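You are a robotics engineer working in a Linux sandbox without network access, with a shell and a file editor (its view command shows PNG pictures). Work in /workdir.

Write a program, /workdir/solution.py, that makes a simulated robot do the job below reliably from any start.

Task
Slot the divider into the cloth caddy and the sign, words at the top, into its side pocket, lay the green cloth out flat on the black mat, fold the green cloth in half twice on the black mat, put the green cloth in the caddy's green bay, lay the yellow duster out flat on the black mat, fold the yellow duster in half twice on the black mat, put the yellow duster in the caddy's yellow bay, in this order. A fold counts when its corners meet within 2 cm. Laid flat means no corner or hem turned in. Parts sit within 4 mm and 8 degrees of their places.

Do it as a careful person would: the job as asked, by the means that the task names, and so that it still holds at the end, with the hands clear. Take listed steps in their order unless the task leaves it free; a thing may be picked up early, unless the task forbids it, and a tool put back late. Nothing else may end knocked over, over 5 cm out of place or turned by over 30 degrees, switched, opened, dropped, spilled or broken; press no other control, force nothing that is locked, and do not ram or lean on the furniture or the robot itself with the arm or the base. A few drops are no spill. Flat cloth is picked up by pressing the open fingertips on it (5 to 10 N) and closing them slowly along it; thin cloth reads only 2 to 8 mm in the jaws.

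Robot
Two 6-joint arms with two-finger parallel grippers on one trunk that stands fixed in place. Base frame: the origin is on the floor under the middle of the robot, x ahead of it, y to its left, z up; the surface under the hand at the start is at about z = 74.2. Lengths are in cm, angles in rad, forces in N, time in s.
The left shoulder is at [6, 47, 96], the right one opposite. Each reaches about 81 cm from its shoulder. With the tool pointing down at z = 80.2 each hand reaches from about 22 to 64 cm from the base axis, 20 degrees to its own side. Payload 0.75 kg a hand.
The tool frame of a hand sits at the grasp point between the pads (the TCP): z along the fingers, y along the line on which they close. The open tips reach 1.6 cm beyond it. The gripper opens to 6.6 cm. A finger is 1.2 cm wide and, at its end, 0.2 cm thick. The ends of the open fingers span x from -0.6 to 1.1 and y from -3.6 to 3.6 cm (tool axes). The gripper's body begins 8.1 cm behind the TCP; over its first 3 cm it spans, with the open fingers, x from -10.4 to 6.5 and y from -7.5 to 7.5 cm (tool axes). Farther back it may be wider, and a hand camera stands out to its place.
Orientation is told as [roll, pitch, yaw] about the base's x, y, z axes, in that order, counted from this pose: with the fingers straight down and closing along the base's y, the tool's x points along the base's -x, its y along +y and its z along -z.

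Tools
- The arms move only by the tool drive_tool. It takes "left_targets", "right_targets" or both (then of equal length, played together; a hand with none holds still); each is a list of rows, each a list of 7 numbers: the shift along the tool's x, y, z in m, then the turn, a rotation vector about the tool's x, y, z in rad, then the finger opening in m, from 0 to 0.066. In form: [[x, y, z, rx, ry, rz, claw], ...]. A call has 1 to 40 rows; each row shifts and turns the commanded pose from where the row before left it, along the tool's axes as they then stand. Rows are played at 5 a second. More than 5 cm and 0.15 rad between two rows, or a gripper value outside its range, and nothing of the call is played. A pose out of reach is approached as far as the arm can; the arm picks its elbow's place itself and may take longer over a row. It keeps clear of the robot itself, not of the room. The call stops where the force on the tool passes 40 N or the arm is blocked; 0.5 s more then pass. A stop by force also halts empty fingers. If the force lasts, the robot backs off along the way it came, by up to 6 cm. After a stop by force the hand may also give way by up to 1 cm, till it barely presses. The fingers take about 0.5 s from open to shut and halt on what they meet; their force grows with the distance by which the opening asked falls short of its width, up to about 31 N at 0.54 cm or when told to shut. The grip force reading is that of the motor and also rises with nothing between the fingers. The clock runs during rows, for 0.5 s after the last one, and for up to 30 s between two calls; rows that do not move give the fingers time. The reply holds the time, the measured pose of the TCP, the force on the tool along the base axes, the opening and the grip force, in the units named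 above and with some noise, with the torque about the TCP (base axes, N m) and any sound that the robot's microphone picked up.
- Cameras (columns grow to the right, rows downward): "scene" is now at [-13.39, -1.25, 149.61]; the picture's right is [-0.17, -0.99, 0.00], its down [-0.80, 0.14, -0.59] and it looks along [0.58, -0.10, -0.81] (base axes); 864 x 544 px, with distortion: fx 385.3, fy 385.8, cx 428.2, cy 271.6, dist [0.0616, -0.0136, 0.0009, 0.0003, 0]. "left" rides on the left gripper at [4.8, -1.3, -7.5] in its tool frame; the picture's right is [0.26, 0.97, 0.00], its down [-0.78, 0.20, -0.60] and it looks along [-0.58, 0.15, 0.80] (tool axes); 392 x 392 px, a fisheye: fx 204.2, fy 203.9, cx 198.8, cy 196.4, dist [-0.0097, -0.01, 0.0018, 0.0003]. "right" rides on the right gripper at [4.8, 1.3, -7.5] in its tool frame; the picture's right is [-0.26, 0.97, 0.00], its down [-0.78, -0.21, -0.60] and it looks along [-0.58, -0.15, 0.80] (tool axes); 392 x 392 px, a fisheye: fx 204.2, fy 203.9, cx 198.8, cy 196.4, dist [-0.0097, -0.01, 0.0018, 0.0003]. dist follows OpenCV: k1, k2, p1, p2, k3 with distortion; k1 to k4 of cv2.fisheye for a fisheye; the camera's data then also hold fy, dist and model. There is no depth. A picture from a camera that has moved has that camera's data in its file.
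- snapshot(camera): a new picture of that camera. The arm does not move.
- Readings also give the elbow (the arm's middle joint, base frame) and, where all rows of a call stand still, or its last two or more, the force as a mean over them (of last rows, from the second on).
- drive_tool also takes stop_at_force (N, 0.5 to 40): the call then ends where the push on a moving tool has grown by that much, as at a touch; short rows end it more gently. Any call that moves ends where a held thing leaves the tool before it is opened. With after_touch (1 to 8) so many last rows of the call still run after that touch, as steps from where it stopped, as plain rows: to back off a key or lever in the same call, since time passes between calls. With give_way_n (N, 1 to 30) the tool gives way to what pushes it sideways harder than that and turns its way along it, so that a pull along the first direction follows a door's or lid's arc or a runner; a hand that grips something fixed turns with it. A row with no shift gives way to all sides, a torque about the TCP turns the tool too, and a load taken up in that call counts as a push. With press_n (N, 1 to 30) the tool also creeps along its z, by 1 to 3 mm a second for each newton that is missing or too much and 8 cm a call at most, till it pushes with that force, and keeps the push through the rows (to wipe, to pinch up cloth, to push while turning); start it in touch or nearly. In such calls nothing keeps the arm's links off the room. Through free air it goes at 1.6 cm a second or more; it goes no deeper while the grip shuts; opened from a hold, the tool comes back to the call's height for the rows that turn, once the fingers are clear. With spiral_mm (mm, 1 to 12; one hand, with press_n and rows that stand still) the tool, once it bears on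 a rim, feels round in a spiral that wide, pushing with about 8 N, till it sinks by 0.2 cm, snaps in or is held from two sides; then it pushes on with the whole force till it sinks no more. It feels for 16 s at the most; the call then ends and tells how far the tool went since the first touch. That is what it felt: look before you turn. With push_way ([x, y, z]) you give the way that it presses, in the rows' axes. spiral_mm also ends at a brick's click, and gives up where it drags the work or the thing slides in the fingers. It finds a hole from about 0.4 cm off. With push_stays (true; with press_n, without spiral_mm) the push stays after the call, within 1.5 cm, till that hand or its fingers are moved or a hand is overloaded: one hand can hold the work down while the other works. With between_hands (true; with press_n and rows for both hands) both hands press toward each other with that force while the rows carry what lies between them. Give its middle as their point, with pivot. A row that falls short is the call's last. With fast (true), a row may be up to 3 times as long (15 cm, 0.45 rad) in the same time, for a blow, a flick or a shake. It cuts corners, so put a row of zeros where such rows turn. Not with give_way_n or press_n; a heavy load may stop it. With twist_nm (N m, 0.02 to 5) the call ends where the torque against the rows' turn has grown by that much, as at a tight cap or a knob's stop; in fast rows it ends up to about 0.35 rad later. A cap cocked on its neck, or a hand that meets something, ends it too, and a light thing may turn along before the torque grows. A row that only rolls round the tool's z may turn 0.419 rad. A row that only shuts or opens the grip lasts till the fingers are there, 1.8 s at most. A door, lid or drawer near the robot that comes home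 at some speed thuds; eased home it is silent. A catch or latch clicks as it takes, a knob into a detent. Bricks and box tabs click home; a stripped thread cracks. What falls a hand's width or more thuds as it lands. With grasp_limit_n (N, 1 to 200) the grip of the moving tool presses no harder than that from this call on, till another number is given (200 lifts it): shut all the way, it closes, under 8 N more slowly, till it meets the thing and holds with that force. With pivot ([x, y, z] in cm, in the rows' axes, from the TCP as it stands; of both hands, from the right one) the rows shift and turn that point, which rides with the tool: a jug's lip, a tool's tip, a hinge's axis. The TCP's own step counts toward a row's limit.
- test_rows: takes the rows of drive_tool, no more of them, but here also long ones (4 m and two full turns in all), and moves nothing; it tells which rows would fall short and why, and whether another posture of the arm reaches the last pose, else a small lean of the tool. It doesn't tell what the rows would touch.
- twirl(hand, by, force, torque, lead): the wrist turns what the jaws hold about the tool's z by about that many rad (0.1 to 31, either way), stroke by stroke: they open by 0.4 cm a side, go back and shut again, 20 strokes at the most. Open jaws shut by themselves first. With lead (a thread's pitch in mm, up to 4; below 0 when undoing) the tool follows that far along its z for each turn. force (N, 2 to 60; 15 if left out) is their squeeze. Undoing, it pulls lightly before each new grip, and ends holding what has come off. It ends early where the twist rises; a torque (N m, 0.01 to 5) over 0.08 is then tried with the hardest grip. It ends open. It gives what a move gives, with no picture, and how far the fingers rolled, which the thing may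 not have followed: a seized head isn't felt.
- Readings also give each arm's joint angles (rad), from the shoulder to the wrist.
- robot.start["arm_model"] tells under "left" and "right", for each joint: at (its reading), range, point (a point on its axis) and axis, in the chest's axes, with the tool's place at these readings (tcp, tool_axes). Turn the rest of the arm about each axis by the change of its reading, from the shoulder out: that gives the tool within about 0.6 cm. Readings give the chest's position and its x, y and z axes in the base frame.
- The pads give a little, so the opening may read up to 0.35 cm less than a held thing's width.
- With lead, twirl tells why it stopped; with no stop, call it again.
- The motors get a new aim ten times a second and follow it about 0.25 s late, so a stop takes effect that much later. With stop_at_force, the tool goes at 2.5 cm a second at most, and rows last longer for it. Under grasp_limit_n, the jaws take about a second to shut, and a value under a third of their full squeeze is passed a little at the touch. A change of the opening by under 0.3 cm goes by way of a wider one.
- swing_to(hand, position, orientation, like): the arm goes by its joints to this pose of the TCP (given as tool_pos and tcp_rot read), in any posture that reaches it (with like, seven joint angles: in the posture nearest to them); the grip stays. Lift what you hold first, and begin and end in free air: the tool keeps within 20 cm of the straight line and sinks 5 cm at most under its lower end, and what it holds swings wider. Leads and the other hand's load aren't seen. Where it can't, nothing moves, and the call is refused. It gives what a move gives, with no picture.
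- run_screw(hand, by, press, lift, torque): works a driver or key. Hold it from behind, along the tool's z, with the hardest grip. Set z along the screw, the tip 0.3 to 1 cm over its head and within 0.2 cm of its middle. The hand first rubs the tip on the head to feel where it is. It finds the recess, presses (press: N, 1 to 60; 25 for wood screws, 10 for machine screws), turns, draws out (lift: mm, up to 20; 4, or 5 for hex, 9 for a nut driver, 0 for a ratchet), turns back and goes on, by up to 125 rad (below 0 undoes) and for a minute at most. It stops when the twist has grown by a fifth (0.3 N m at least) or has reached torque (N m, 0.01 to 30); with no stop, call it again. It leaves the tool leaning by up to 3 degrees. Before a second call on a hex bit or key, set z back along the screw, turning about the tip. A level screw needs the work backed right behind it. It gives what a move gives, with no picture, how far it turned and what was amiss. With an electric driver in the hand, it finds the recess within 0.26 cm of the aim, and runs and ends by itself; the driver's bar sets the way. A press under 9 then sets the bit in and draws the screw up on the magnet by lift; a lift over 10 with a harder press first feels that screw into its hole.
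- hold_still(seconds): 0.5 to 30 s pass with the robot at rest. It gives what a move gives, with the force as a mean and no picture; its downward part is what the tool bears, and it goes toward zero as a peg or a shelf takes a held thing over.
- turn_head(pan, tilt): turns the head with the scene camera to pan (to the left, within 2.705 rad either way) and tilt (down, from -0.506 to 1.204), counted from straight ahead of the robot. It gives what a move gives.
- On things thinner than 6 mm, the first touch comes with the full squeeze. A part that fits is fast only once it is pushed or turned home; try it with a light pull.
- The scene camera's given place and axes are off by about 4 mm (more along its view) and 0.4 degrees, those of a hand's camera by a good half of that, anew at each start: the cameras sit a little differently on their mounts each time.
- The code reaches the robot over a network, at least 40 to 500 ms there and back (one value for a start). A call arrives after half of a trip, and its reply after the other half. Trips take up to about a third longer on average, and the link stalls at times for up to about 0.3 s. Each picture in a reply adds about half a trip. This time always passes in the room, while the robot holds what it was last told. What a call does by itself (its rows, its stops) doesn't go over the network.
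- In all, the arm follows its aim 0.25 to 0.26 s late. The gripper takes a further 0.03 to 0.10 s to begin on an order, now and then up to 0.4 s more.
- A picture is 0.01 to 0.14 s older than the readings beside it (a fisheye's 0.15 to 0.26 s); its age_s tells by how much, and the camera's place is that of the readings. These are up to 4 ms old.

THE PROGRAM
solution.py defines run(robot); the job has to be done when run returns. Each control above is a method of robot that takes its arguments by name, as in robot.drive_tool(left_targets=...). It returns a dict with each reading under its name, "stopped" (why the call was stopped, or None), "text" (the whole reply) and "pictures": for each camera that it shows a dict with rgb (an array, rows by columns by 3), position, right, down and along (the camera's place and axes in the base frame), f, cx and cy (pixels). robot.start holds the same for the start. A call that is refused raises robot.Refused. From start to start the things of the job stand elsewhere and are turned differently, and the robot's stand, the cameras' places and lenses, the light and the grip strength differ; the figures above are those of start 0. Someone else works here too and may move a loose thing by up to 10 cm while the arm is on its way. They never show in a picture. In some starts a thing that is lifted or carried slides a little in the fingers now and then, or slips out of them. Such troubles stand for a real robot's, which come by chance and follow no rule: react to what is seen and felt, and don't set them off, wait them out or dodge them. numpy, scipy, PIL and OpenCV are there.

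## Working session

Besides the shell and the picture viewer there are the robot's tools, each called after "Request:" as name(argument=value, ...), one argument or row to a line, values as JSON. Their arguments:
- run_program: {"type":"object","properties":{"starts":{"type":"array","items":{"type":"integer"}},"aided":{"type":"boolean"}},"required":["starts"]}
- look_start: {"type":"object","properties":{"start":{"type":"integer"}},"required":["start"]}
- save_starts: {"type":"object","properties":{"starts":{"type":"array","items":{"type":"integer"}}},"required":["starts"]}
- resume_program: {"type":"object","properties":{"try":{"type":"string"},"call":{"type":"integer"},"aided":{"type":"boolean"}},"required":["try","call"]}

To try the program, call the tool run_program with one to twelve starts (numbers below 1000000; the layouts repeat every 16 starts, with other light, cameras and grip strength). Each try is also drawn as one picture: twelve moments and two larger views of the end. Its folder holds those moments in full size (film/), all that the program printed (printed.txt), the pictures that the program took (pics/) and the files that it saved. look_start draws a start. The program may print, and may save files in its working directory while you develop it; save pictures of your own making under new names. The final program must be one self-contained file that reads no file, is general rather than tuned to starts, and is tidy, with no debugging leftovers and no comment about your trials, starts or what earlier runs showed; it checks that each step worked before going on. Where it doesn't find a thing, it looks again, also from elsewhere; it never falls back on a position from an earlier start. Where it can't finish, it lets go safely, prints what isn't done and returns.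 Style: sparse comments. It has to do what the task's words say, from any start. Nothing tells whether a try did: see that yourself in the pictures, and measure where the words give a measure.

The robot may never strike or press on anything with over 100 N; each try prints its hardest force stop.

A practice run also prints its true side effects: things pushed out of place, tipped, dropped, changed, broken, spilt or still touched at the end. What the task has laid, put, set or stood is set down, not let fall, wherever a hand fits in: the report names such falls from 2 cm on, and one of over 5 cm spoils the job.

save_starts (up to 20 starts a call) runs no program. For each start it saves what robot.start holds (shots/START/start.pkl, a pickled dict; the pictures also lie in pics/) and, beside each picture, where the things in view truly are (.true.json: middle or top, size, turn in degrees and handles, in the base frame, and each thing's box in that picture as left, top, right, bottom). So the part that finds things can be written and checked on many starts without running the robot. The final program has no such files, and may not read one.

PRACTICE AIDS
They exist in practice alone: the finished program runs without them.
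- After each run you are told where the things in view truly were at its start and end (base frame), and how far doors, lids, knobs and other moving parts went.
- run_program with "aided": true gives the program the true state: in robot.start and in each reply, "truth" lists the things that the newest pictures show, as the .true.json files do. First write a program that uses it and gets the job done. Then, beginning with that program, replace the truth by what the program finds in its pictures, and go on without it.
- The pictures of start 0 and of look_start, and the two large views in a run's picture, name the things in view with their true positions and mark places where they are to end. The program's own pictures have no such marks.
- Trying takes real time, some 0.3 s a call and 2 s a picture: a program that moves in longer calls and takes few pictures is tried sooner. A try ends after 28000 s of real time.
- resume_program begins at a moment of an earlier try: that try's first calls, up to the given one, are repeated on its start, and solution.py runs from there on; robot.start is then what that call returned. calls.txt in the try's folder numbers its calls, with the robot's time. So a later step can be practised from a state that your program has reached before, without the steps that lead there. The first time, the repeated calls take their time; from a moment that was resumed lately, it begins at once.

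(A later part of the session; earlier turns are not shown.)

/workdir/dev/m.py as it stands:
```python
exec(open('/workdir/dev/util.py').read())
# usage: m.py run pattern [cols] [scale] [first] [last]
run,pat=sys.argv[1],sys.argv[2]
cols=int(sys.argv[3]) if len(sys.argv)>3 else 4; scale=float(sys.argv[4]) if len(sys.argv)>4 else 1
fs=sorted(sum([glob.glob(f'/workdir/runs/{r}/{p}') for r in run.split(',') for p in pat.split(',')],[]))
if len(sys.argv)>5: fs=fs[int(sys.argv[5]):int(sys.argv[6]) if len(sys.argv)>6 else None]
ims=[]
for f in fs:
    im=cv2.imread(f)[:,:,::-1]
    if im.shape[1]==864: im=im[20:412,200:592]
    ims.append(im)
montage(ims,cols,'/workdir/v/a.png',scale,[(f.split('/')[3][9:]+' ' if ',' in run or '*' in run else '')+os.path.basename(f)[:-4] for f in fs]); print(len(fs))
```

```bash
cd /workdir && cat src/c_arm.py && cat dev/dbg.py
```

```text
SURFACE = 74.2
TIP = 1.6
OPEN = 6.6
ROW_TIME = 0.2
TRIM_LIMIT = np.array([3.0] * 3 + [0.15] * 3)


class Pose:
    """A rigid frame; for a hand also the finger opening and how hard it is to press down."""

    def __init__(self, pos, axes=np.eye(3), grip=None, push=0.0):
        self.pos, self.axes, self.grip, self.push = np.array(pos, float), np.array(axes, float), grip, push

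    def __matmul__(self, other):
        if isinstance(other, Pose):
            return Pose(self.pos + self.axes @ other.pos, self.axes @ other.axes)
        return np.asarray(other, float) @ self.axes.T + self.pos

    def inverse(self):
        return Pose(-self.pos @ self.axes, self.axes.T)

    def shifted(self, by, grip=None):
        return Pose(self.pos + by, self.axes, self.grip if grip is None else grip)

    def raised(self, by, grip=None):
        return self.shifted(UP * by, grip)

    def opened(self, grip):
        return Pose(self.pos, self.axes, grip)

    def twisted(self, twist):
        return Pose(self.pos + twist[:3], turn(twist[3:]) @ self.axes, self.grip)

    def twist_to(self, other):
        return np.r_[other.pos - self.pos, turn_of(other.axes @ self.axes.T)]

    @property
    def yaw(self):
        return angle_of(self.axes[:, 0])

    @property
    def facing(self):
        """Heading of a hand."""
        return angle_of(-left_of(self.axes[:, 1]))

    @property
    def tip(self):
        return self.pos + TIP * self.axes[:, 2]


def level(xy, z, yaw):
    return Pose(at(xy, z), turn(UP * yaw))


def hand_axes(yaw, lean=0.0, cant=0.0):
    """Fingers down and closing across the heading yaw; they lean towards that heading and cant to its left."""
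    return turn(UP * yaw) @ turn([cant, 0, 0]) @ turn([0, -lean, 0]) @ POINT_DOWN


def tips_at(tip, axes, grip=None):
    return Pose(tip - TIP * axes[:, 2], axes, grip)


class Arm:
    """One arm: its reach, its command, and how its true pose differs from the read one."""

    SPREAD = np.r_[[0.04] * 6, [0.5, 0.5, 0.15], [0.2] * 3, [0.004] * 3]
    LOOSENESS = np.diag([0.08] * 3 + [0.003] * 3) ** 2
    FRICTION = np.array([4.0, 10.0, 5.5, 1.0, 1.0, 5.0]) / 1000
    STIFFNESS = np.array([2.4, 2.4, 2.7, 1.1, 1.1, 1.1]) * 1e4

    def __init__(self, name, start):
        self.name = name
        model = start["arm_model"][name]
        points = np.array(model["point"]) + start["chest position"]
        self.shoulder = points[1]
        self.side = np.sign(self.shoulder[1])
        self.upper, self.fore = norm(points[3] - points[1]), norm(points[5] - points[3])
        self.hand = norm(np.array(model["tcp"]) + start["chest position"] - points[5])
        self.information, self.evidence = np.diag(self.SPREAD ** -2), np.zeros(len(self.SPREAD))
        self.offsets = self.evidence.copy()
        self.update(start)
        self.aim = self.sent = self.read.opened(min(self.width, OPEN))
        self.trim, self.lead = np.zeros(6), np.zeros(6)

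    def update(self, reply):
        axes = Rotation.from_euler("xyz", reply[self.name + "_tcp_rot"]).as_matrix() @ POINT_DOWN
        self.read = Pose(reply[self.name + "_tool_pos"], axes)
        self.width = reply[self.name + "_grip_width"]
        self.force = np.array(reply.get(self.name + "_mean force", reply[self.name + "_force"]))

    def links(self, pose):
        wrist = pose.pos - self.hand * pose.axes[:, 2]
        span = wrist - self.shoulder
        out, far = unit(at(span, 0.0)), norm(span)
        rise = np.arcsin(span[2] / far) + np.arccos(
            np.clip((self.upper ** 2 + far ** 2 - self.fore ** 2) / (2 * self.upper * far), -1, 1))
        return out, rise, self.shoulder + self.upper * (np.cos(rise) * out + np.sin(rise) * UP), wrist

    def roll(self, pose):
        """Angle of the last joint."""
        _, _, elbow, wrist = self.links(pose)
        hinge = unit(np.cross(wrist - elbow, pose.axes[:, 2]))
        return float(np.arctan2(hinge @ pose.axes[:, 0], hinge @ pose.axes[:, 1]))

    def slack(self, pose):
        """How far, in cm, the pose lies inside the arm's comfortable range."""
        out, rise, elbow, wrist = self.links(pose)
        fore, z = unit(wrist - elbow), pose.axes[:, 2]
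        bend, hinge = np.arccos(np.clip(fore @ z, -1, 1)), unit(np.cross(fore, z))
        span = norm(wrist - self.shoulder)
        return float(min(self.upper + self.fore - 0.6 - span, span - 16, 12 * (rise - 0.19), 12 * (bend - 0.25),
                         12 * (2.1 - bend), 8 * (2.8 - abs(self.roll(pose))), 8 * (hinge @ np.cross(UP, out) - 0.2)))

    def error_basis(self, pose):
        """Twists of the tool (first nine) and its camera (all) per unit of each unknown offset."""
        out, _, elbow, wrist = self.links(pose)
        across, fore, z = np.cross(UP, out), unit(wrist - elbow), pose.axes[:, 2]
        joints = ((UP, self.shoulder), (across, self.shoulder), (across, elbow), (fore, wrist),
                  (unit(np.cross(fore, z)), wrist), (z, wrist))
        lens = pose @ [4.8, -1.3 * self.side, -7.5]
        turns = [np.r_[np.cross(a, pose.pos - p), a] for a, p in joints + tuple((a, lens) for a in pose.axes.T)]
        shifts = [np.r_[a, 0, 0, 0] for a in (*np.eye(3), *pose.axes.T)]
        return np.array(turns[:6] + shifts + turns[6:]).T

    def error(self, read):
        return self.error_basis(read)[:, :9] @ self.offsets[:9]

    def learn(self, twist, covariance):
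        basis, weight = self.error_basis(self.read), np.linalg.inv(covariance + self.LOOSENESS)
        self.information = self.information + basis.T @ weight @ basis
        self.evidence = self.evidence + basis.T @ weight @ twist
        self.offsets = np.linalg.solve(self.information, self.evidence)

    def to_read(self, pose):
        guess = pose.twisted(-self.error(pose))
        return pose.twisted(-self.error(guess))

    @property
    def pose(self):
        return self.read.twisted(self.error(self.read))

    @property
    def goal(self):
        return self.aim.twisted(self.error(self.aim))

    def reaches(self, *poses, slack=0.0):
        error = self.error(poses[0]) if self.slack(poses[0]) > -6 else np.zeros(6)
        return all(self.slack(p.twisted(-error)) >= slack for p in poses)

    def reaching(self, tip, yaw, lean=0.0, cant=0.0, grip=None, slack=0.5):
        """Pose with the fingertips at tip, leaning and canted as little more than asked as the reach allows."""
        low = tip[2] < SURFACE + 5
        options = [(abs(l - lean) + 1.6 * abs(c - cant) + (l - lean) ** 2, l, c)
                   for l in lean + np.arange(-0.5, 1.3, 0.05) for c in cant + np.arange(-0.7, 0.75, 0.1)
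                   if np.hypot(l, c) < (0.7 if low else 1.35)]
        error, best = self.error(tips_at(tip, hand_axes(yaw, lean, cant))), (-np.inf, None)
        for _, l, c in sorted(options):
            pose = tips_at(tip, hand_axes(yaw, l, c), grip)
            room = self.slack(pose.twisted(-error))
            if room >= slack:
                return pose
            best = max(best, (room, pose), key=lambda b: b[0])
        return best[1]

    def bearing(self, point):
        return angle_of(np.asarray(point)[:2] - self.shoulder[:2])

    def between(self, a, b, share):
        """Pose on the way from a to b, turning the way that the last joint allows."""
        turning = wrap(angle_of(b.axes[:, 1]) - angle_of(a.axes[:, 1]))
        if abs(turning) > 1.0 and min(-a.axes[2, 2], -b.axes[2, 2]) > 0.4:
            expected = self.roll(a) - self.roll(b) + wrap(self.bearing(b.pos) - self.bearing(a.pos))
            turning = expected + wrap(turning - expected)
        rest = turn_of(turn(-UP * turning) @ b.axes @ a.axes.T)
        return Pose(a.pos + share * (b.pos - a.pos), turn(UP * turning * share) @ turn(rest * share) @ a.axes,
                    a.grip + share * (b.grip - a.grip)), abs(turning) + norm(rest)

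    def overcome(self, twist, pose):
        """Leads each joint's command by its friction, the way that it is to move."""
        jacobian = self.error_basis(pose)[:, :6]
        if pose.push:
            # the joints are wound up so that the fingertips press straight down and do not skid
            self.lead = np.zeros(6)
            return jacobian @ (jacobian[2] * -pose.push / self.STIFFNESS)
        step = np.linalg.solve(jacobian, twist)
        self.lead = np.clip(self.lead + 5 * np.sign(step) * np.maximum(np.abs(step) - 3e-4, 0), -self.FRICTION, self.FRICTION)
        return jacobian @ self.lead

    def row_to(self, pose):
        command = pose.twisted(self.trim + self.overcome(self.aim.twist_to(pose), pose))
        shift, spin = (command.pos - self.sent.pos) @ self.sent.axes, turn_of(self.sent.axes.T @ command.axes)
        shift, spin = shift * min(1.0, 4.95 / max(norm(shift), 1e-9)), spin * min(1.0, 0.148 / max(norm(spin), 1e-9))
        self.aim, self.sent = pose, self.sent @ Pose(shift, turn(spin))
        return [float(v) for v in (*(shift / 100), *spin, np.clip(pose.grip, 0, OPEN) / 100)]

    def resume(self, sent):
        self.sent, self.aim = sent, self.read.opened(self.aim.grip)

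    def body(self, grip):
        """Points on the outside of the hand, in the tool's frame."""
        fingers = [[x, side * (grip / 2 + y), z] for side in (-1, 1) for z, wide, thick in
                   ((TIP, 0.6, 0.2), (0, 0.8, 1.0), (-1.5, 1.0, 1.8), (-3, 1.3, 3.2), (-4.5, 1.8, 4.2), (-6.5, 2.0, 4.2))
                   for x in (-wide, wide) for y in (0, thick)]
        rail = [[x, y, z] for x in (-3.5, 3.5) for y in np.linspace(-7.5, 7.5, 7) for z in (-8.1, -11.5)]
        camera = [[x, y - 1.3 * self.side, z] for x in (3.5, 6.5) for y in (-1.4, 1.4) for z in (-6.4, -9)]
        bracket = [[x, y, z] for x in (-7, -10.6) for y in (-3, 0, 3) for z in (-8.1, -11, -14)]
        wrist = [[x, y, z] for x in (-3, 3) for y in (-3.5, 3.5) for z in (-15, -19, -23)]
        return np.array(fingers + rail + camera + bracket + wrist)


class Rig:
    """Moves both arms in true coordinates."""

    def __init__(self, robot):
        self.robot = robot
        self.left, self.right = Arm("left", robot.start), Arm("right", robot.start)
        self.arms = (self.left, self.right)
        self.reply = robot.start

    def other(self, arm):
        return self.right if arm is self.left else self.left

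    def note(self, reply):
        self.reply = reply
        for arm in self.arms:
            arm.update(reply)

    def play(self, paths, **options):
        """Plays lists of read poses as rows; gives the reason if it was stopped."""
        first, count, skip = 0, max(len(p) for p in paths.values()), 0
        while first < count:
            rows, trails = {}, {}
            for arm, path in paths.items():
                rows[arm.name + "_targets"], trails[arm] = [], [(arm.sent, arm.aim)]
                for pose in path[first:first + 40]:
                    rows[arm.name + "_targets"].append(arm.row_to(pose))
                    trails[arm].append((arm.sent, arm.aim))
            self.note(self.robot.drive_tool(**rows, **options))
            stopped, played = self.reply["stopped"], min(count - first, 40)
            short = re.findall(r"(\w+) hand out of reach.*?row (\d+)", self.reply["text"])
            ends = re.findall(r"row (\d+)", stopped or "")[:1] or [number for _, number in short]
            row = min([played] + [max(int(number), 1) for number in ends])
            for arm, trail in trails.items():
                arm.sent, arm.aim = trail[row]
                if stopped and "row's line" in stopped:
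                    way = unit(arm.sent.pos - trail[row - 1][0].pos)
                    arm.resume(arm.sent.shifted(way * ((arm.read.pos - arm.sent.pos) @ way)))
                elif stopped or arm.name in dict(short):
                    arm.resume(arm.read)
                elif "press_n" in options:
                    way = arm.sent.axes @ options["push_way"]
                    arm.resume(arm.sent.shifted(way * ((arm.read.pos - arm.sent.pos) @ way + 0.4)))
            if stopped:
                return stopped
            # a row that falls short ends the call; the rest of the way is taken up a little farther on
            skip += row < played
            first = min(first + row + skip, count - 1) if row < played else first + row
        return None

    def press(self, paths, force, **options):
        """Plays the paths while the hands press down."""
        way = unit(sum(-UP @ arm.sent.axes for arm in paths))
        return self.play(paths, press_n=force, push_way=[float(v) for v in way], **options)

    def move(self, paths, speed=20.0, grip_speed=12.0, rest=0, **options):
        """Moves hands together through equally many true poses; speed (cm/s) may be given per leg."""
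        paths = {arm: [p] if isinstance(p, Pose) else list(p) for arm, p in paths.items()}
        legs = max(len(p) for p in paths.values())
        steps = {arm: [arm.aim] for arm in paths}
        for leg, pace in enumerate(np.broadcast_to(speed, legs)):
            ends, count = {}, 1
            for arm, path in paths.items():
                a, b = steps[arm][-1], arm.to_read(path[min(leg, len(path) - 1)])
                ends[arm] = a, b.opened(a.grip if b.grip is None else b.grip)
                count = max(count, norm(b.pos - a.pos) / (pace * ROW_TIME), arm.between(*ends[arm], 0)[1] / 0.13,
                            abs(ends[arm][1].grip - a.grip) / (grip_speed * ROW_TIME))
            count = int(np.ceil(count))
            for arm, (a, b) in ends.items():
                steps[arm] += [arm.between(a, b, k / count)[0] for k in range(1, count + 1)]
        return self.play({arm: s[1:] + [s[-1]] * rest for arm, s in steps.items()}, **options)

    def settle(self, *arms, within=0.2, angle=0.025, rounds=3, weights=(1, 1, 1)):
        """Trims the command in free air until the hands rest where they are aimed."""
        for _ in range(rounds):
            paths = {}
            for arm in arms:
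                miss = arm.read.twist_to(arm.aim)
                if norm(miss[:3] * weights) > within or norm(miss[3:]) > angle:
                    miss *= min(0.8, 1.5 / max(norm(miss[:3]), 1e-6), 0.1 / max(norm(miss[3:]), 1e-6))
                    arm.trim = np.clip(arm.trim + miss, -TRIM_LIMIT, TRIM_LIMIT)
                    arm.overcome(miss, arm.aim)
                    paths[arm] = [arm.aim] * 2
            if not paths or self.play(paths):
                break

    def grip(self, openings, speed=12.0, rest=1, **options):
        count = max(int(np.ceil(abs(o - arm.aim.grip) / (speed * ROW_TIME))) for arm, o in openings.items())
        return self.play({arm: [arm.aim.opened(g) for g in np.r_[np.linspace(arm.aim.grip, o, count + 1)[1:], [o] * rest]]
                          for arm, o in openings.items()}, **options)

    def parked(self, arm):
        return Pose(at(arm.shoulder + [21, -3 * arm.side, 0], SURFACE + 28), hand_axes(0.0), OPEN)

    def park(self, *arms):
        paths = {}
        for arm in arms or self.arms:
            here, home = arm.goal, self.parked(arm)
            if norm(here.pos - home.pos) > 3:
                inward = unit(at(arm.shoulder - here.pos, 0.0))
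                rise = max(SURFACE + 16 - here.pos[2], 0.0)
                paths[arm] = [here.raised(rise / 2), here.shifted(UP * rise + inward * rise / 3), home]
        if paths:
            self.move(paths, 22)


import pickle, time, os, json
np.set_printoptions(precision=2, suppress=True, linewidth=170, legacy='1.25')
def P(*a):
    with open('log.txt','a') as f: print(*a, file=f)
class _Counting:
    def __init__(self,robot): self._r=robot; self.n=0; self.truth={}; self.start=robot.start; self.Refused=robot.Refused; self.time=robot.start.get('time',0)
    def __getattr__(self,name):
        f=getattr(self._r,name)
        def g(**k):
            self.n+=1
            r=f(**k)
            self.time=r.get('time',self.time)
            for t in r.get('truth') or []: self.truth[t['name']]=t
            return r
        return g
ROBOT=[None]; VERBOSE=False
def guarded(fn):
    def run(robot):
        import traceback
        ROBOT[0]=_Counting(robot)
        try: fn(ROBOT[0])
        except Exception: P(traceback.format_exc()); print('CRASH')
    return run
class _Pk(pickle.Pickler):
    def persistent_id(self,o):
        if isinstance(o,type) and globals().get(o.__name__) is o: return 'C'+o.__name__
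        if o is ROBOT[0]: return 'R'
class _Un(pickle.Unpickler):
    def persistent_load(self,p): return ROBOT[0] if p=='R' else globals()[p[1:]]
def checkpoint(w,tag=''):
    n=ROBOT[0].n
    w.rig.reply={k:v for k,v in w.rig.reply.items() if k!='pictures'}
    with open(f'ck{n}.pkl','wb') as f: _Pk(f).dump((w,n,ROBOT[0].truth))
    if tag: P('CHECKPOINT',n,tag,'t',ROBOT[0].time)
def restore():
    run,n=open('/workdir/dev/resume.txt').read().split()
    w,n,ROBOT[0].truth=_Un(open(f'/workdir/runs/{run}/ck{n}.pkl','rb')).load()
    ROBOT[0].n=n
    return w
def T(name):
    t=ROBOT[0].truth.get({GREEN:'green cloth',YELLOW:'yellow duster'}.get(name,name))
    return t
def corners(name):
    t=T(name); return None if t is None else np.array(t['own_corners'])
_cu=World.close_up
def close_up(self,arm,*a,**k):
    v=_cu(self,arm,*a,**k); VERBOSE and P('   close_up',ROBOT[0].n,arm.name,v.fitted,v.surprise[:3],np.degrees(v.surprise[3:])); return v
World.close_up=close_up
_k=[0]
def save(name,im):
    _k[0]+=1; cv2.imwrite(f'd{ROBOT[0].n:03d}_{_k[0]:02d}_{name}.png',np.ascontiguousarray(im[:,:,::-1]))
def dots(im,px,c=(255,0,255),r=1):
    for q in np.reshape(px,(-1,2)):
        if abs(q).max()<5000: cv2.circle(im,(int(round(q[0])),int(round(q[1]))),r,c,-1)
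    return im
_play=Rig.play
def play(self,paths,*a,**k):
    r=_play(self,paths,*a,**k)
    x=[l for l in self.reply['text'].split('\n') if not l.startswith(('left_','right_','chest','head','time','stops so')) and 'joints allow' not in l and "row's line" not in l]
    if x: P('   !',ROBOT[0].n,self.reply['time'],x)
    return r
Rig.play=play
if 'Fitter' in globals():
    _ih=Fitter.in_hand
    def in_hand(self,arm,plate,held):
        h,v=_ih(self,arm,plate,held)
        if h is not None:
            P('   in_hand',h.pos,held.twist_to(h)*[1,1,1,57,57,57],arm.width)
            pose=v.tool@h; save('held',dots(v.rgb.copy(),v.project(pose@plate.edges(pose,v.pos).points)))
        else: P('   LOST',arm.width)
        return h,v
    Fitter.in_hand=in_hand
WALL=time.time()
_ov=World.overview
def overview(self):
    self.last=_ov(self); return self.last
World.overview=overview
def my_corners(w,c):
    t=T(c); m=T('black mat')
    if t is None or m is None: return None
    return np.array(t['own_corners'])+at(w.mat.pos[:2]-np.array(m['top'])[:2],0.0)
def DBG_look(h,colour,o,tag='look'):
    w=h.world; v=w.last; t=T(colour)
    P('LOOK',ROBOT[0].n,'t',ROBOT[0].time,'wall',round(time.time()-WALL),'held',[a.name for a in h.held],'area',o and round(o.area/28**2,2),t and (t['lies_open'],t['own_corners']))
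    if o is None: return
    P('    ',[(tuple(np.round(q.xy,1).tolist()),round(np.degrees(q.angle)),round(q.quality,2)) for q in o.corners])
    sub=Plan(o.centre-23,o.centre+23,46/320); im=sample(v.rgb,v.project(at(sub.xy,SURFACE))).copy()
    for q in o.corners: cv2.circle(im,tuple(int(x) for x in sub.cell(q.xy)[::-1]),int(3+6*q.quality),(255,0,0),1)
    c=my_corners(w,colour)
    if c is not None: dots(im,sub.cell(c)[:,::-1],r=2)
    save(tag,im[::-1,::-1]); keep(v,c,colour,tag)
    w.last=None; checkpoint(TOP[0])
TOP=[None]
def keep(v,c,colour,tag):
    with open(f'h{ROBOT[0].n:03d}_{tag}.pkl','wb') as f: pickle.dump(({k:x for k,x in v.__dict__.items() if k!='tool'},c,colour),f)
def DBG_aim(view,point,o,shift):
    im=view.rgb.copy(); dots(im,view.project(at(o.points[::2]+shift,o.z)),r=0)
    dots(im,view.project(at(point+shift,SURFACE)),(255,0,0),3)
    save('aim',im[:320,36:356])
def DBG_shot(f,arm,tag):
    v=f.world.view(arm.name); save(tag,v.rgb[:320,36:356][::-1,::-1]); keep(v,my_corners(f.world,f.colour),f.colour,tag+arm.name)
def record(f,tag,**k):
    c=my_corners(f.world,f.colour)
    d=dict(tag=tag,n=ROBOT[0].n,t=ROBOT[0].time,colour='gy'[f.colour==YELLOW],c=None if c is None else np.round(c,2).tolist(),tips=[np.round(a.pose.tip,2).tolist() for a in f.rig.arms],w=[a.width for a in f.rig.arms],**k)
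    with open('rec.jsonl','a') as g: print(json.dumps(d),file=g)
def DBG_note(f,tag):
    w=f.world; v=w.overview(); c=my_corners(w,f.colour); w.last=None
    im=v.rgb.copy()
    if c is not None: dots(im,v.project(c))
    save(tag,im[130:450,290:610]); record(f,tag)
def DBG_hand(sp,arm,tag):
    v=sp.world.close_up(arm,learn=False); keep(v,my_corners(sp.world,sp.colour),sp.colour,tag+arm.name)
    save(tag,v.rgb[:320,36:356][::-1,::-1])
START=int(re.findall(r'start(\d+)',os.getcwd()+'start0')[0])
class X: force=24; opening=6.4; inset=1.3; bite=3.2; twice=0; slack=0.4; bias=0.0; limit=0; rows=0; iron=11; short=1.0; smooth=1; accept=2.2; f1=2.2; f2=3.0; looks=14
Pose.push=0.0
def variant():
    q=open('/workdir/dev/queue.txt').read().split('\n'); open('/workdir/dev/queue.txt','w').write('\n'.join(q[1:]))
    open('/workdir/dev/resume.txt','w').write(' '.join(q[0].split()[:2]))
    for kv in q[0].split()[2:]: k,v=kv.split('='); setattr(X,k,eval(v))
    P('M VARIANT',q[0])
def measure(f,tag,o=None):
    c=my_corners(f.world,f.colour); t=T(f.colour)
    if c is None: return
    box=None if o is None else np.round(sorted(cv2.minAreaRect(o.points.astype(np.float32))[1]),1)
    if tag[:4]=='flat': r='open %.2f sides %s z %s'%(t['lies_open'],np.round([norm(c[k]-c[k-1]) for k in range(4)],1),np.round(c[:,2]-74.2,1))
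    elif tag=='f1':
        pairs=min((((0,1),(2,3)),((0,3),(1,2))),key=lambda p:sum(norm(c[a]-c[b]) for a,b in p))
        pairs=sorted([sorted([c[a],c[b]],key=lambda q:q[2]) for a,b in pairs],key=lambda p:-p[0][1])
        r='WORST %.1f '%max(norm(a-b) for a,b in pairs)+' '.join(str(np.round(b-a,1)) for a,b in pairs)
    else:
        d=c[np.argsort(c[:,2])]
        r='XY %.1f 3d %.1f '%(max(norm((a-b)[:2]) for a in c for b in c),max(norm(a-b) for a in c for b in c))+' '.join(str(np.round(q-d[0],1)) for q in d[1:])
    ref=f.world.mat.pos if tag!='stow' else f.world.bay(f.colour).pos
    P('M','gy'[f.colour==YELLOW],tag,ROBOT[0].n,'t%d'%ROBOT[0].time,r,'box',box,'at',np.round((c.mean(0)-ref)[:2],1))
    record(f,tag,box=None if box is None else box.tolist(),spine=f.spine.tolist())
def DBG_above(f,v,plan,z,o):
    c=my_corners(f.world,f.colour); keep(v,c,f.colour,'above')
    sub=Plan(plan.low+6,plan.low+32,26/320); im=sample(v.rgb,v.project(at(sub.xy,z))).copy()
    if o is not None: dots(im,sub.cell(o.points[::2])[:,::-1],(255,0,0),0)
    if c is not None: dots(im,sub.cell(v.on_plane(v.project(c),z))[:,::-1],r=2)
    save('above',im[::-1,::-1])
def cloth(h,colour):
    f=TOP[0]=Folder(Spreader(h,colour,28.0,0.3 if colour==GREEN else 0.15))
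    f.work(); P('M DONE',ROBOT[0].time); h.rig.park(); DBG_note(f,'end'); measure(f,'stow')
```

```bash
cd /workdir && cat src/h_spread.py && cat src/f_outline.py && cat b.sh dev/q.sh && tail -30 solution.py | head -5
```

```text
class Spreader:
    """Opens a cloth out: what trails when it is drawn over the mat is always one of its corners or hems."""

    def __init__(self, hands, colour, side, thickness):
        self.hands, self.world, self.rig = hands, hands.world, hands.rig
        self.colour, self.side, self.thickness = colour, side, thickness
        mat = self.world.mat.pos
        self.near = mat[0] - MAT_SIZE[0] / 2 + 2.0
        self.middle = mat[1] + np.clip(-mat[1], -1.5, 1.5)
        self.rng = np.random.default_rng(0)
        self.doubtful, self.stale, self.smoothed, self.crosswise, self.open_corner = [], 0, 0, False, None

    def square(self, outline):
        """The corners of the spread cloth, anticlockwise from the near right one, and by how much each falls short."""
        box = cv2.boxPoints(cv2.minAreaRect(outline.points.astype(np.float32)))
        box = np.array(sorted(box, key=lambda p: angle_of(p - outline.centre)), float)
        sides = np.linalg.norm(box - np.roll(box, 1, 0), axis=1)
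        short = -outline.inside(box)
        P('   square', round(outline.area / self.side ** 2, 3), sides[:2], short, self.world.on_mat(outline))
        spread = outline.area > 0.92 * self.side ** 2 and np.abs(sides - self.side).max() < 1.8 and short.max() < 3
        return (box, short) if spread and self.world.on_mat(outline, 0.5) else (None, None)

    @staticmethod
    def bulge(outline, a, b):
        return np.abs((outline.between(a, b) - a.xy) @ left_of(unit(b.xy - a.xy))).max()

    def hems(self, outline):
        """Pairs of corners that seem to be the ends of one hem, the likeliest first."""
        found = []
        for a, b in product(outline.corners, repeat=2):
            length = norm(a.xy - b.xy) / self.side
            if 0.72 < length < 1.07 and len(outline.between(a, b)) * outline.plan.step < 1.25 * length * self.side:
                nearness = left_of(unit(b.xy - a.xy))[0]
                score = a.quality + b.quality + 0.2 * abs(nearness) - 3 * max(0.97 - length, 0) - 0.15 * self.bulge(outline, a, b)
                score -= 0.5 * sum(norm(c.xy - xy) < 6 for c in (a, b) for xy in self.doubtful)
                if score > 0.3 and (nearness > -0.5 or not self.hands.held):
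                    found.append((score + self.rng.uniform(0, 0.1), a, b))
        return sorted(found, key=lambda f: -f[0])

    def hem_pinches(self, outline):
        hands, rig = self.hands, self.rig
        held, hands.held, pair = hands.held, {}, None
        for score, a, b in self.hems(outline)[:3]:
            P('   hem', round(score, 2), a.xy, b.xy)
            left, right = (a, b) if a.xy[1] > b.xy[1] else (b, a)
            pair = pair or hands.together(hands.edge_pinches(rig.left, outline, left, left is a),
                                          hands.edge_pinches(rig.right, outline, right, right is a))
        hands.held = held
        return pair

    def tip_pinch(self, arm, outline, depth, partner=None):
        """A pinch at the corner that lies farthest by the measure depth."""
        farthest = max((depth(c.xy) for c in outline.corners), default=0)
        found = []
        for corner in outline.corners:
            # seen from the head, raised folds look like corners on the far side
            hidden = max(-corner.inward @ unit(corner.xy), 0) * (outline.area < 0.4 * self.side ** 2 and partner is None)
            cost = 0.4 * (farthest - depth(corner.xy)) - corner.sharpness + hidden + self.rng.uniform(0, 0.2)
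            # held exactly on its diagonal, a cloth hides one free corner under the other
            opposite = partner is not None and norm(corner.xy - partner) > self.side + 6.5
            for ahead in (True, False) if cost < 2 else ():
                options = {"offsets": (5.0, 6.0, 4.0)} if opposite else {}
                for pinch in self.hands.edge_pinches(arm, outline, corner, ahead, **options)[:1]:
                    towards = 0 if partner is None else pinch.along @ unit(partner - pinch.point)
                    found.append((cost + 0.6 * pinch.cost - 0.5 * towards, pinch))
        return min(found, key=lambda f: f[0])[1] if found else None

    def take_one_layer(self, pinches, outline):
        """Where an edge pinch has caught several layers, a light one farther in takes only the top one."""
        hands, again = self.hands, []
        hands.take(pinches, outline, self.colour)
        for p in pinches:
            pose = p.pose.shifted(-2.2 * p.outer * unit(at(p.pose.axes[:, 1], 0.0)) + at(p.along, 0.0) * 1.5)
            if p.arm.width > 0.18 + 1.3 * self.thickness and p.arm.reaches(pose) and hands.room(p.arm, pose) > 0.8:
                again.append(Pinch(p.arm, pose, p.point, 0.0, p.along))
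                again[-1].outer, again[-1].offset, again[-1].bite = p.outer, p.offset + 1.5, 5.7
        if again:
            hands.let_go(*(p.arm for p in again))
            hands.take(again, outline, self.colour, 8.0)

    def any_pinch(self, outline):
        """A pinch somewhere on the cloth, for when no corner can be had."""
        hands, plan = self.hands, outline.plan
        spots = plan.xy[outline.field > min(2.5, 0.6 * outline.field.max())]
        for spot in spots[self.rng.permutation(len(spots))[:25]]:
            for arm, yaw in product(self.rig.arms, (0.0, np.pi / 2)):
                pinches = hands.ridge_pinches(arm, at(spot, SURFACE + 0.9), heading(self.world.caddy.yaw + yaw), 0.0, 5.5)
                if pinches and spot[0] > self.world.edge + 3:
                    return pinches[0]
        raise Mishap("the cloth is out of reach")

    def trail(self, arm):
        """One hand lets the cloth hang free and draws it out along the table."""
        hands, here, x = self.hands, arm.goal, self.near + 7.5
        top = self.side * 1.41
        if arm is self.rig.left:
            first, way = max(self.world.mat.pos[1] - 12, -12), ((0, top), (14, top - 14), (28, 12), (38, 4), (44, 2))
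        else:
            first, way = self.world.mat.pos[1] + 10, ((-6, top), (0, top - 10), (-8, 14), (-16, 4), (-19, 2))
        tips = [np.array([x, first + y, SURFACE + z]) for y, z in way]
        tips = [at(here.tip + share * (tips[0] - here.tip), SURFACE + z) for share, z in ((0.1, 16), (0.5, top - 5))] + tips
        path = [arm.reaching(tips[0], here.facing)]
        path += [arm.reaching(tip, -arm.side * max(abs(arm.bearing(tip)), 0.9), 0.15) for tip in tips[1:]]
        hands.carry({arm: path[:3]}, 20, rest=4)
        hands.carry({arm: path[3:]}, 20)
        self.crosswise = False
        if arm is self.rig.right:
            hands.let_go(arm)

    def spread(self):
        """Both hands let the cloth hang free, pull it taut and draw it onto the mat."""
        hands, arms = self.hands, self.rig.arms
        span = norm(arms[0].goal.tip - arms[1].goal.tip) - 0.3
        hang = np.array([self.near + 6, self.middle, SURFACE + self.side + 3])
        facings = hands.hang(hang, span)
        while span < 1.41 * self.side - 2:
            span += 2.0
            hands.both([hands.pair(hang, span, facings)], 8, rest=1)
            P('   span', round(span, 1), round(hands.span(), 1))
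            if span - hands.span() > 0.8:
                break
        span = hands.span() - 0.6
        is_hem = abs(span + sum(p.offset for p in hands.held.values()) - self.side) < 3
        length = np.interp(span, [self.side - 2, 1.41 * self.side - 5], [self.side - 1.5, 0.75 * self.side])
        # a pinched hem stays turned in unless it leads the way
        leading = np.array([hands.held[arm].outer * arm.goal.axes[0, 1] for arm in arms])
        towards = is_hem and (leading < 0).all()
        if towards:
            end = self.near + 1.5
            way = [(end + x, SURFACE + z, cant) for x, z, cant in (
                (length + 4, length + 2, -1), (length - 1, length - 2, -1), (0.6 * length, 0.58 * length, -1),
                (0.3 * length, 0.22 * length, -0.6), (3, 2.5, 0), (0, 1.2, 0))]
        else:
            end = self.near + length + 0.8
            way = [(x, z, cant * (x < end - 5)) for x, z, cant in hands.over_edge(length, end, 1.2)]
        middle = self.middle - is_hem * (hands.held[arms[0]].offset - hands.held[arms[1]].offset) / 2
        while middle < self.middle + 8 and hands.room(arms[1], hands.pair(at([end, middle], SURFACE), span, facings)[1].opened(4.5)) < 1.0:
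            middle += 0.5
        pairs = [hands.pair(np.array([x, middle, z]), span, facings, cant=0.3 * cant) for x, z, cant in way]
        P('   spread', round(span, 1), 'hem', is_hem, 'leading', leading, 'middle', middle)
        hands.both(pairs[:1], 15, rest=3)
        hands.both(pairs[1:], [20] * (len(pairs) - 2) + [10])
        self.doubtful = [arm.goal.tip[:2] for arm, lead in zip(arms, leading) if (lead < 0) != towards]
        self.crosswise = not is_hem
        if is_hem:
            hands.let_go(*arms)

    def strokes(self, arm, corner, centre):
        """Ways of stroking out over a corner, the best first."""
        for skew in (0.0, 0.3, -0.3, 0.55, -0.55):
            outward = heading(angle_of(corner - centre) + skew)
            start = corner + 1.9 * unit(centre - corner) - 3.0 * outward
            found = []
            for p in self.hands.ridge_pinches(arm, at(start, SURFACE), left_of(outward), 0.0, 0.6):
                end, p.along = p.pose.shifted(at(2.8 * outward, 0.0), 6.2), outward
                if self.hands.room(arm, end) > 0.5 and arm.reaches(end):
                    found.append(p)
            if found:
                break
        return found

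    def smooth(self, outline, corners, short):
        for pair in ((3, 0), (2, 1)):
            options = [self.strokes(arm, corners[k], corners.mean(0)) for arm, k in zip(self.rig.arms, pair) if short[k] > X.short]
            pinches = len(options) > 1 and self.hands.together(*options) or [found[0] for found in options if found][:1]
            P('   smooth', [len(found) for found in options], len(pinches))
            if pinches:
                self.hands.stroke(pinches, outline, self.colour)

    def open_further(self, outline):
        hands, rig, held = self.hands, self.rig, list(self.hands.held)
        share, hint, self.open_corner, self.smoothed = outline.area / self.side ** 2, self.open_corner, None, 0
        self.stale = 0 if share > 0.8 else self.stale
        pinches = self.hem_pinches(outline) if share > 0.48 and len(held) != 1 and self.stale < 2 else None
        if pinches:
            self.stale += 1
            hands.let_go(*held)
            self.take_one_layer(pinches, outline)
            return self.spread()
        if held:
            keeper = min(held[::-1], key=lambda arm: hands.held[arm].offset > 3.5 or not hands.held[arm].outer)
            hold = keeper.goal.tip[:2]
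            hands.let_go(*(arm for arm in held if arm is not keeper))
            pinch = self.tip_pinch(rig.other(keeper), outline, (lambda xy: -xy[0]) if self.crosswise else lambda xy: norm(xy - hold), hold)
            if pinch is None or norm(pinch.point - hold) < 14 or len(hands.missed) > 1:
                return hands.let_go(keeper)
            self.take_one_layer([pinch], outline) if self.crosswise else hands.take([pinch], outline, self.colour)
            return self.spread()
        self.stale = 0
        pinch = len(hands.missed) < 3 and self.tip_pinch(rig.left, outline, lambda xy: 0.0 if hint is None else -norm(xy - hint))
        if pinch and (hint is not None or share > 0.4):
            self.take_one_layer([pinch], outline)
        else:
            pinch = pinch or self.any_pinch(outline)
            hands.take([pinch], outline, self.colour)
        return self.trail(pinch.arm)

    def carry_on(self):
        """After a mishap: a corner that is still held is kept for the next step."""
        hands = self.hands
        try:
            hands.lift_free()
            if len(hands.held) == 1:
                arm, = hands.held
                if arm.goal.tip[2] > SURFACE + 5:
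                    hands.stand_by()
                    self.trail(arm)
                return
        except Mishap:
            pass
        hands.recover()

    def work_on(self, outline):
        """Takes the next step towards a flat cloth; gives its corners once it is."""
        corners, short = (None, None) if self.hands.held else self.square(outline)
        if corners is not None:
            measure(TOP[0], 'flat%d' % self.smoothed, outline); P('M   short', short)
            if short.max() > X.short and self.smoothed < X.smooth:
                self.smoothed += 1
                return self.smooth(outline, corners, short)
            if short.max() < X.accept:
                return corners
        self.open_further(outline)
        return None


class Corner:
    """A convex point of an outline, with the directions of the edges that leave it."""

    def __init__(self, outline, index):
        self.index = index
        lines, bend = [], 0.0
        for way in (1, -1):
            points = outline.stretch(index + 3 * way, index + 15 * way)
            middle = points.mean(0)
            _, spread, axes = np.linalg.svd(points - middle)
            lines.append((middle, axes[0] * np.sign(axes[0] @ (points[-1] - points[0]))))
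            bend += spread[1] / np.sqrt(len(points))
        (a, self.ahead), (b, self.behind) = lines
        self.angle = float(np.arccos(np.clip(self.ahead @ self.behind, -1, 1)))
        self.xy = outline.points[index]
        meet = a + self.ahead * np.linalg.lstsq(np.c_[self.ahead, -self.behind], b - a, rcond=None)[0][0]
        blunt = norm(meet - self.xy)
        if blunt < 0.8:
            self.xy = meet
        self.inward = unit(self.ahead + self.behind)
        self.quality = float(np.exp(-((self.angle - np.pi / 2) / 0.4) ** 2 - (blunt / 0.9) ** 2 - (bend / 0.25) ** 2))
        self.sharpness = float(np.clip((2.2 - outline.wedge(index)) / 0.8, 0, 1))


class Outline:
    """A cloth seen from above; its points run anticlockwise, a grid step apart."""

    def __init__(self, plan, mask, z):
        self.plan, self.mask, self.z = plan, mask, z
        self.area = mask.sum() * plan.step ** 2
        self.centre = plan.xy[mask].mean(0)
        self.field = plan.distance(~mask) - plan.distance(mask)
        rim = max(cv2.findContours(mask.astype(np.uint8), cv2.RETR_EXTERNAL, cv2.CHAIN_APPROX_NONE)[0], key=len)
        points = ndi.gaussian_filter1d(plan.low + rim[:, 0, ::-1] * plan.step, 1.0, axis=0, mode="wrap")
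        if cv2.contourArea(points.astype(np.float32), True) < 0:
            points = points[::-1]
        points = np.vstack([points, points[:1]])
        way = np.r_[0, np.cumsum(np.linalg.norm(np.diff(points, axis=0), axis=1))]
        self.points = np.stack([np.interp(np.arange(0, way[-1], plan.step), way, p) for p in points.T], 1)
        into, onward = self.points - np.roll(self.points, 8, 0), np.roll(self.points, -8, 0) - self.points
        turning = wrap(np.arctan2(onward[:, 1], onward[:, 0]) - np.arctan2(into[:, 1], into[:, 0]))
        peaks = (turning == ndi.maximum_filter1d(turning, 15, mode="wrap")) & (turning > 0.45)
        self.corners = [Corner(self, int(k)) for k in np.flatnonzero(peaks)]

    def stretch(self, first, last):
        way = 1 if last >= first else -1
        return self.points[np.arange(first, last + way, way) % len(self.points)]

    def wedge(self, index):
        a, tip, b = self.points[(index + np.array([-8, 0, 8])) % len(self.points)]
        return float(np.arccos(np.clip(unit(a - tip) @ unit(b - tip), -1, 1)))

    def corner_near(self, xy, within=3.0):
        near = [c for c in self.corners if norm(c.xy - xy) < within]
        return min(near, key=lambda c: norm(c.xy - xy) - 2 * c.sharpness, default=None)

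    def between(self, a, b):
        return self.stretch(a.index, a.index + (b.index - a.index) % len(self.points))

    def inside(self, xy):
        """Distance from the rim, negative outside."""
        return self.plan.value(self.field, xy, -9.0)

    def between_rims(self, xy, way):
        """How far along way from xy the cloth begins and ends, on a few lines side by side."""
        steps = np.arange(-30, 30, 0.1)
        lines = (self.inside(xy + aside * left_of(way) + np.outer(steps, way)).ravel() > 0 for aside in np.arange(-3, 3.1, 1.0))
        return np.array([steps[line][[0, -1]] for line in lines if line.any()])

    def rim(self, xy, inward):
        """Where a line coming inward past xy first meets the cloth."""
        line = xy + np.outer(np.arange(-3.5, 4, 0.1), inward)
        depth = self.inside(line)
        enters = np.flatnonzero((depth[:-1] <= 0) & (depth[1:] > 0))
        return line[enters[0]] + 0.05 * inward if len(enters) else None


def cloth_share(view, colour):
    """For each pixel, how much of it the cloth covers; NaN where the fingers hide the view."""
    rgb = view.rgb.astype(np.float32) * (TABLE_COLOUR / view.balance).astype(np.float32)
    rough = view.classes == colour
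    core, rest = morph(rough, cv2.MORPH_ERODE, 1), ~morph(rough, cv2.MORPH_DILATE, 1) & (view.classes > 0)

    def nearby(where):
        weight = cv2.GaussianBlur(where.astype(np.float32), (0, 0), 1.5)[..., None]
        return cv2.GaussianBlur(rgb * where[..., None], (0, 0), 1.5) / np.maximum(weight, 1e-4), weight[..., 0] > 0.01

    (cloth, has_cloth), (ground, has_ground) = nearby(core), nearby(rest)
    share = ((rgb - ground) * (cloth - ground)).sum(-1) / np.maximum(((cloth - ground) ** 2).sum(-1), 1)
    share = np.where(has_cloth & has_ground & ~core & ~rest, np.clip(share, 0, 1), rough)
    return np.where(view.classes > 0, share, np.nan).astype(np.float32)
#!/bin/bash
cd /workdir; cat src/[a-y]_*.py dev/dbg.py dev/$1.py > solution.py; python -m py_compile solution.py && python dev/lint.py solution.py && echo BUILT $(date)
cd /workdir; date; for r in $(ls runs | tail -$1); do echo == $r; grep '^M \|Error\|^   !\|pinched\|Mishap' runs/$r/log.txt | sed 's/  */ /g'| cut -c1-200; grep -sh 'hang2\|hang3' runs/$r/rec.jsonl | cut -c1-230; done; python dev/m.py $(ls runs | tail -$1 | paste -sd,) "${2:-d*peek*.png}" ${3:-4} ${4:-1.2}
    hands,rig=self.hands,self.rig; th=self.thickness
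    side=self.sd=1 if outline.centre[1]<0 else -1
    c=my_corners(self.world,self.colour); k=np.argsort(-side*c[:,1]); self.order=sorted(k[:2],key=lambda i:c[i,2])+sorted(k[2:],key=lambda i:c[i,2])
    corners=self.box(outline); B=rig.left if side>0 else rig.right; A=rig.other(B); self.pair=(B,)
    end,corner,other=corners[[1,2,3]] if side>0 else corners[[0,3,2]]
```

```bash
cd /workdir && cat dev/t_w.py; python dev/t_w.py p_y yf=-8 2>&1 | tail -20
```

```text
import sys
exec(open('/workdir/dev/mock.py').read())
exec(open('/workdir/dev/%s.py'%sys.argv[1]).read())
for kv in sys.argv[2:]: k,v=kv.split('='); setattr(X,k,eval(v))
for k in ('shot','head'): globals()[k]=lambda *a,**k:None
for run,centre in (('036_start68',(38.6,-7.7)),('050_start77',(38.3,4.3))):
    w=load(run); h=Hands(w); H[0]=h; f=Folder(Spreader(h,GREEN,28.0,0.3)); sd=1 if centre[1]<0 else -1
    def my_corners(w,c): return np.array([[centre[0]-7,centre[1]+s*14,74.3+z] for s in (1,-1) for z in (0,.5)])
    def zs(f,tag): print('  --',tag); return np.array([[centre[0]-7,sd*X.yf,74.3]]*4)
    h.stand_by(); fold_w(f,shape(w,centre,(14.3,28)))
  -- up
M   W 14.4 oa -2.2 slack 1.5
  -- start
    slack 1.9
  -- spine
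    slack 0.3
    slack 2.9
   BAD 13 {'right slack': 0.1, 'right room': -0.4} [array([42.48, -6.91, 75.56])] ['fold_w', '<module>']
  -- turned
    slack 4.0
  -- e8
    slack 3.9
  -- e5
    slack 2.1
  -- traced
    slack 2.3
    slack 2.3
  -- shut
    slack 3.3
  -- up
```

Request:
resume_program(
  try="036_start68",
  call=200,
  aided=true,
)

```text
start 68: the program ran to its end; ended at 353 s after 30 calls; force stops 0; side effects: wipes green is still touched; picture: runs/075_start68/film.png
truly, at the start (base frame, cm): red divider middle [50.3, -5.5, 76.7], turned -102.0 degrees; white sign middle [47.7, -19.6, 77.7], turned -121.0 degrees; green cloth middle [38.2, 26.6, 76.8], its own corners [[44.0, 34.7, 75.1], [35.5, 30.0, 74.3], [30.8, 21.4, 74.3], [45.0, 33.8, 75.9]], 20% lying open; black mat top [47.7, -6.5, 74.2], turned -90.0 degrees; caddy's green bay top [38.4, -36.0, 74.4], turned -90.0 degrees; yellow duster middle [56.7, 24.0, 75.5], its own corners [[58.2, 31.0, 74.1], [60.7, 19.9, 74.1], [59.5, 19.0, 77.2], [52.8, 35.1, 74.2]], 31% lying open; caddy's yellow bay top [57.6, -36.0, 74.4], turned -90.0 degrees; cloth caddy middle [48.0, -37.0, 76.0], turned -90.0 degrees
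truly, at the end (base frame, cm): red divider middle [48.1, -36.1, 76.9], turned -90.0 degrees; white sign middle [48.0, -46.5, 77.9], turned -180.0 degrees; green cloth middle [35.0, -7.8, 76.6], its own corners [[32.7, -22.1, 75.1], [25.9, 2.9, 79.9], [26.9, 3.7, 79.4], [32.8, -22.0, 74.5]], 41% lying open; black mat top [47.7, -6.5, 74.2], turned -90.0 degrees; caddy's green bay top [38.4, -36.1, 74.4], turned -90.0 degrees; yellow duster middle [56.7, 24.0, 75.5], its own corners [[58.2, 31.0, 74.1], [60.7, 19.9, 74.1], [59.5, 19.0, 77.2], [52.8, 35.1, 74.2]], 31% lying open; caddy's yellow bay top [57.6, -36.1, 74.4], turned -90.0 degrees; cloth caddy middle [48.0, -37.1, 76.0], turned -90.0 degrees
```

Request:
resume_program(
  try="034_start60",
  call=329,
  aided=true,
)

```text
start 60: the program ran to its end; ended at 659 s after 29 calls; force stops 0; side effects: wipes yellow is still touched; picture: runs/076_start60/film.png
truly, at the start (base frame, cm): red divider middle [54.9, -1.1, 76.7], turned -95.0 degrees; white sign middle [53.3, -18.8, 77.7], turned -119.0 degrees; green cloth middle [38.3, 17.8, 76.9], its own corners [[44.6, 23.9, 74.6], [36.1, 20.5, 74.3], [30.8, 12.3, 74.5], [44.4, 26.4, 77.9]], 19% lying open; black mat top [47.7, -6.5, 74.2], turned -90.0 degrees; caddy's green bay top [38.4, -36.0, 74.4], turned -90.0 degrees; yellow duster middle [56.7, 24.0, 75.5], its own corners [[58.2, 31.0, 74.1], [60.7, 20.0, 74.1], [59.5, 19.0, 77.2], [52.7, 35.1, 74.2]], 31% lying open; caddy's yellow bay top [57.6, -36.0, 74.4], turned -90.0 degrees; cloth caddy middle [48.0, -37.0, 76.0], turned -90.0 degrees
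truly, at the end (base frame, cm): red divider middle [48.0, -35.9, 76.9], turned -90.0 degrees; white sign middle [48.1, -46.3, 77.9], turned -180.0 degrees; green cloth middle [38.2, -35.4, 75.6], its own corners [[30.3, -29.3, 75.9], [33.1, -27.3, 75.1], [33.6, -27.6, 74.7], [31.9, -29.3, 74.7]], 29% lying open; black mat top [47.7, -6.5, 74.2], turned -90.0 degrees; caddy's green bay top [38.4, -36.0, 74.4], turned -90.0 degrees; yellow duster middle [37.7, -4.2, 75.4], its own corners [[37.3, -19.1, 74.3], [36.2, -17.6, 74.7], [27.0, 6.6, 74.8], [28.0, 5.6, 74.1]], 44% lying open; caddy's yellow bay top [57.6, -36.0, 74.4], turned -90.0 degrees; cloth caddy middle [48.0, -37.0, 76.0], turned -90.0 degrees
```

```bash
cd /workdir && bash dev/q.sh 2 'd*_s_*.png' 7 0.8
```

```text
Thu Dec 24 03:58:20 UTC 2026
== 075_start68
M VARIANT 036_start68 200
M g f1 201 t326 WORST 0.8 [-0.3 -0.3 0.7] [-0.2 -0.1 0.6] box [15.2 28.1] at [-16. -1.6]
M W 13.4 oa -2.6 slack -0.6
M start 202 w [4.5] [[-0.0, 0.0, 0.3], [-0.3, -0.3, 1.0], [-0.2, -27.6, 0.3], [-0.4, -27.7, 0.9]] tips [[3.5, 29.6, 20.5]]
M spine 209 w [1.0] [[-0.3, 0.0, 0.3], [-0.5, -0.3, 1.0], [-0.2, -27.6, 0.3], [-0.4, -27.7, 0.9]] tips [[11.6, -2.6, 0.5]]
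M turned 214 w [1.98] [[-0.4, 0.0, 0.3], [-0.6, -0.3, 0.9], [-0.2, -27.6, 0.3], [-0.4, -27.7, 0.9]] tips [[9.6, -3.7, 2.0]]
M e8 217 w [4.45] [[-0.8, -0.1, 0.3], [-1.1, -0.5, 0.9], [-0.2, -27.6, 0.3], [-0.3, -27.7, 0.9]] tips [[6.5, -4.4, 2.3]]
M e5 220 w [4.45] [[-3.1, -0.9, 0.3], [-3.4, -1.3, 0.9], [0.4, -28.1, 0.3], [0.4, -28.2, 0.9]] tips [[3.4, -4.3, 2.4]]
M traced 223 w [4.45] [[-4.3, -1.6, 0.3], [-4.6, -2.1, 0.9], [1.0, -28.2, 0.3], [0.8, -28.3, 0.9]] tips [[1.3, -4.7, 2.6]]
M shut 226 w [1.0] [[-5.5, -1.7, 1.6], [-6.3, -2.6, 2.2], [1.5, -28.3, 0.3], [1.4, -28.5, 0.9]] tips [[1.2, -3.9, 3.6]]
M up 229 w [1.0] [[-5.3, -2.2, 5.2], [-6.3, -3.0, 5.7], [1.3, -27.7, 0.3], [1.2, -27.8, 0.9]] tips [[1.2, -4.6, 6.8]]
== 076_start60
M VARIANT 034_start60 329
M y f1 330 t632 WORST 1.9 [-0.3 1.1 0.9] [-0.5 1.8 0.4] box [14.2 28.1] at [-13.2 2.9]
M W 13.0 oa -2.4 slack 0.5
M start 331 w [4.44] [[-0.4, -1.1, 0.1], [-0.7, -0.0, 1.0], [-0.3, -28.0, 0.1], [-0.8, -26.2, 0.5]] tips [[1.7, 25.8, 18.4]]
M spine 339 w [0.92] [[-0.6, -1.2, 0.1], [-0.9, -0.2, 0.9], [-0.3, -28.0, 0.1], [-0.8, -26.2, 0.5]] tips [[10.6, -2.6, 0.6]]
M turned 342 w [2.02] [[-0.6, -1.2, 0.1], [-1.0, -0.1, 0.9], [-0.3, -28.0, 0.1], [-0.8, -26.2, 0.5]] tips [[9.4, -3.2, 1.6]]
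M e8 345 w [4.48] [[-1.0, -1.5, 0.1], [-1.4, -0.5, 1.0], [-0.2, -28.1, 0.1], [-0.7, -26.3, 0.5]] tips [[6.6, -4.0, 1.9]]
M e5 348 w [4.48] [[-3.9, -2.8, 0.1], [-4.5, -1.8, 1.0], [0.8, -28.9, 0.1], [0.1, -27.2, 0.5]] tips [[3.5, -4.0, 1.8]]
M traced 351 w [4.48] [[-6.9, -4.4, 0.0], [-7.6, -3.4, 1.0], [2.1, -29.4, 0.1], [1.0, -27.8, 0.5]] tips [[1.6, -4.3, 1.9]]
M shut 354 w [0.25] [[-7.0, -4.4, -0.1], [-7.7, -3.4, 0.9], [2.0, -29.3, 0.1], [1.0, -27.8, 0.5]] tips [[1.5, -3.4, 3.0]]
M up 357 w [0.25] [[-7.0, -4.5, -0.1], [-7.9, -3.5, 0.6], [2.1, -29.4, 0.1], [1.0, -27.8, 0.5]] tips [[1.2, -4.2, 6.2]]
14
```

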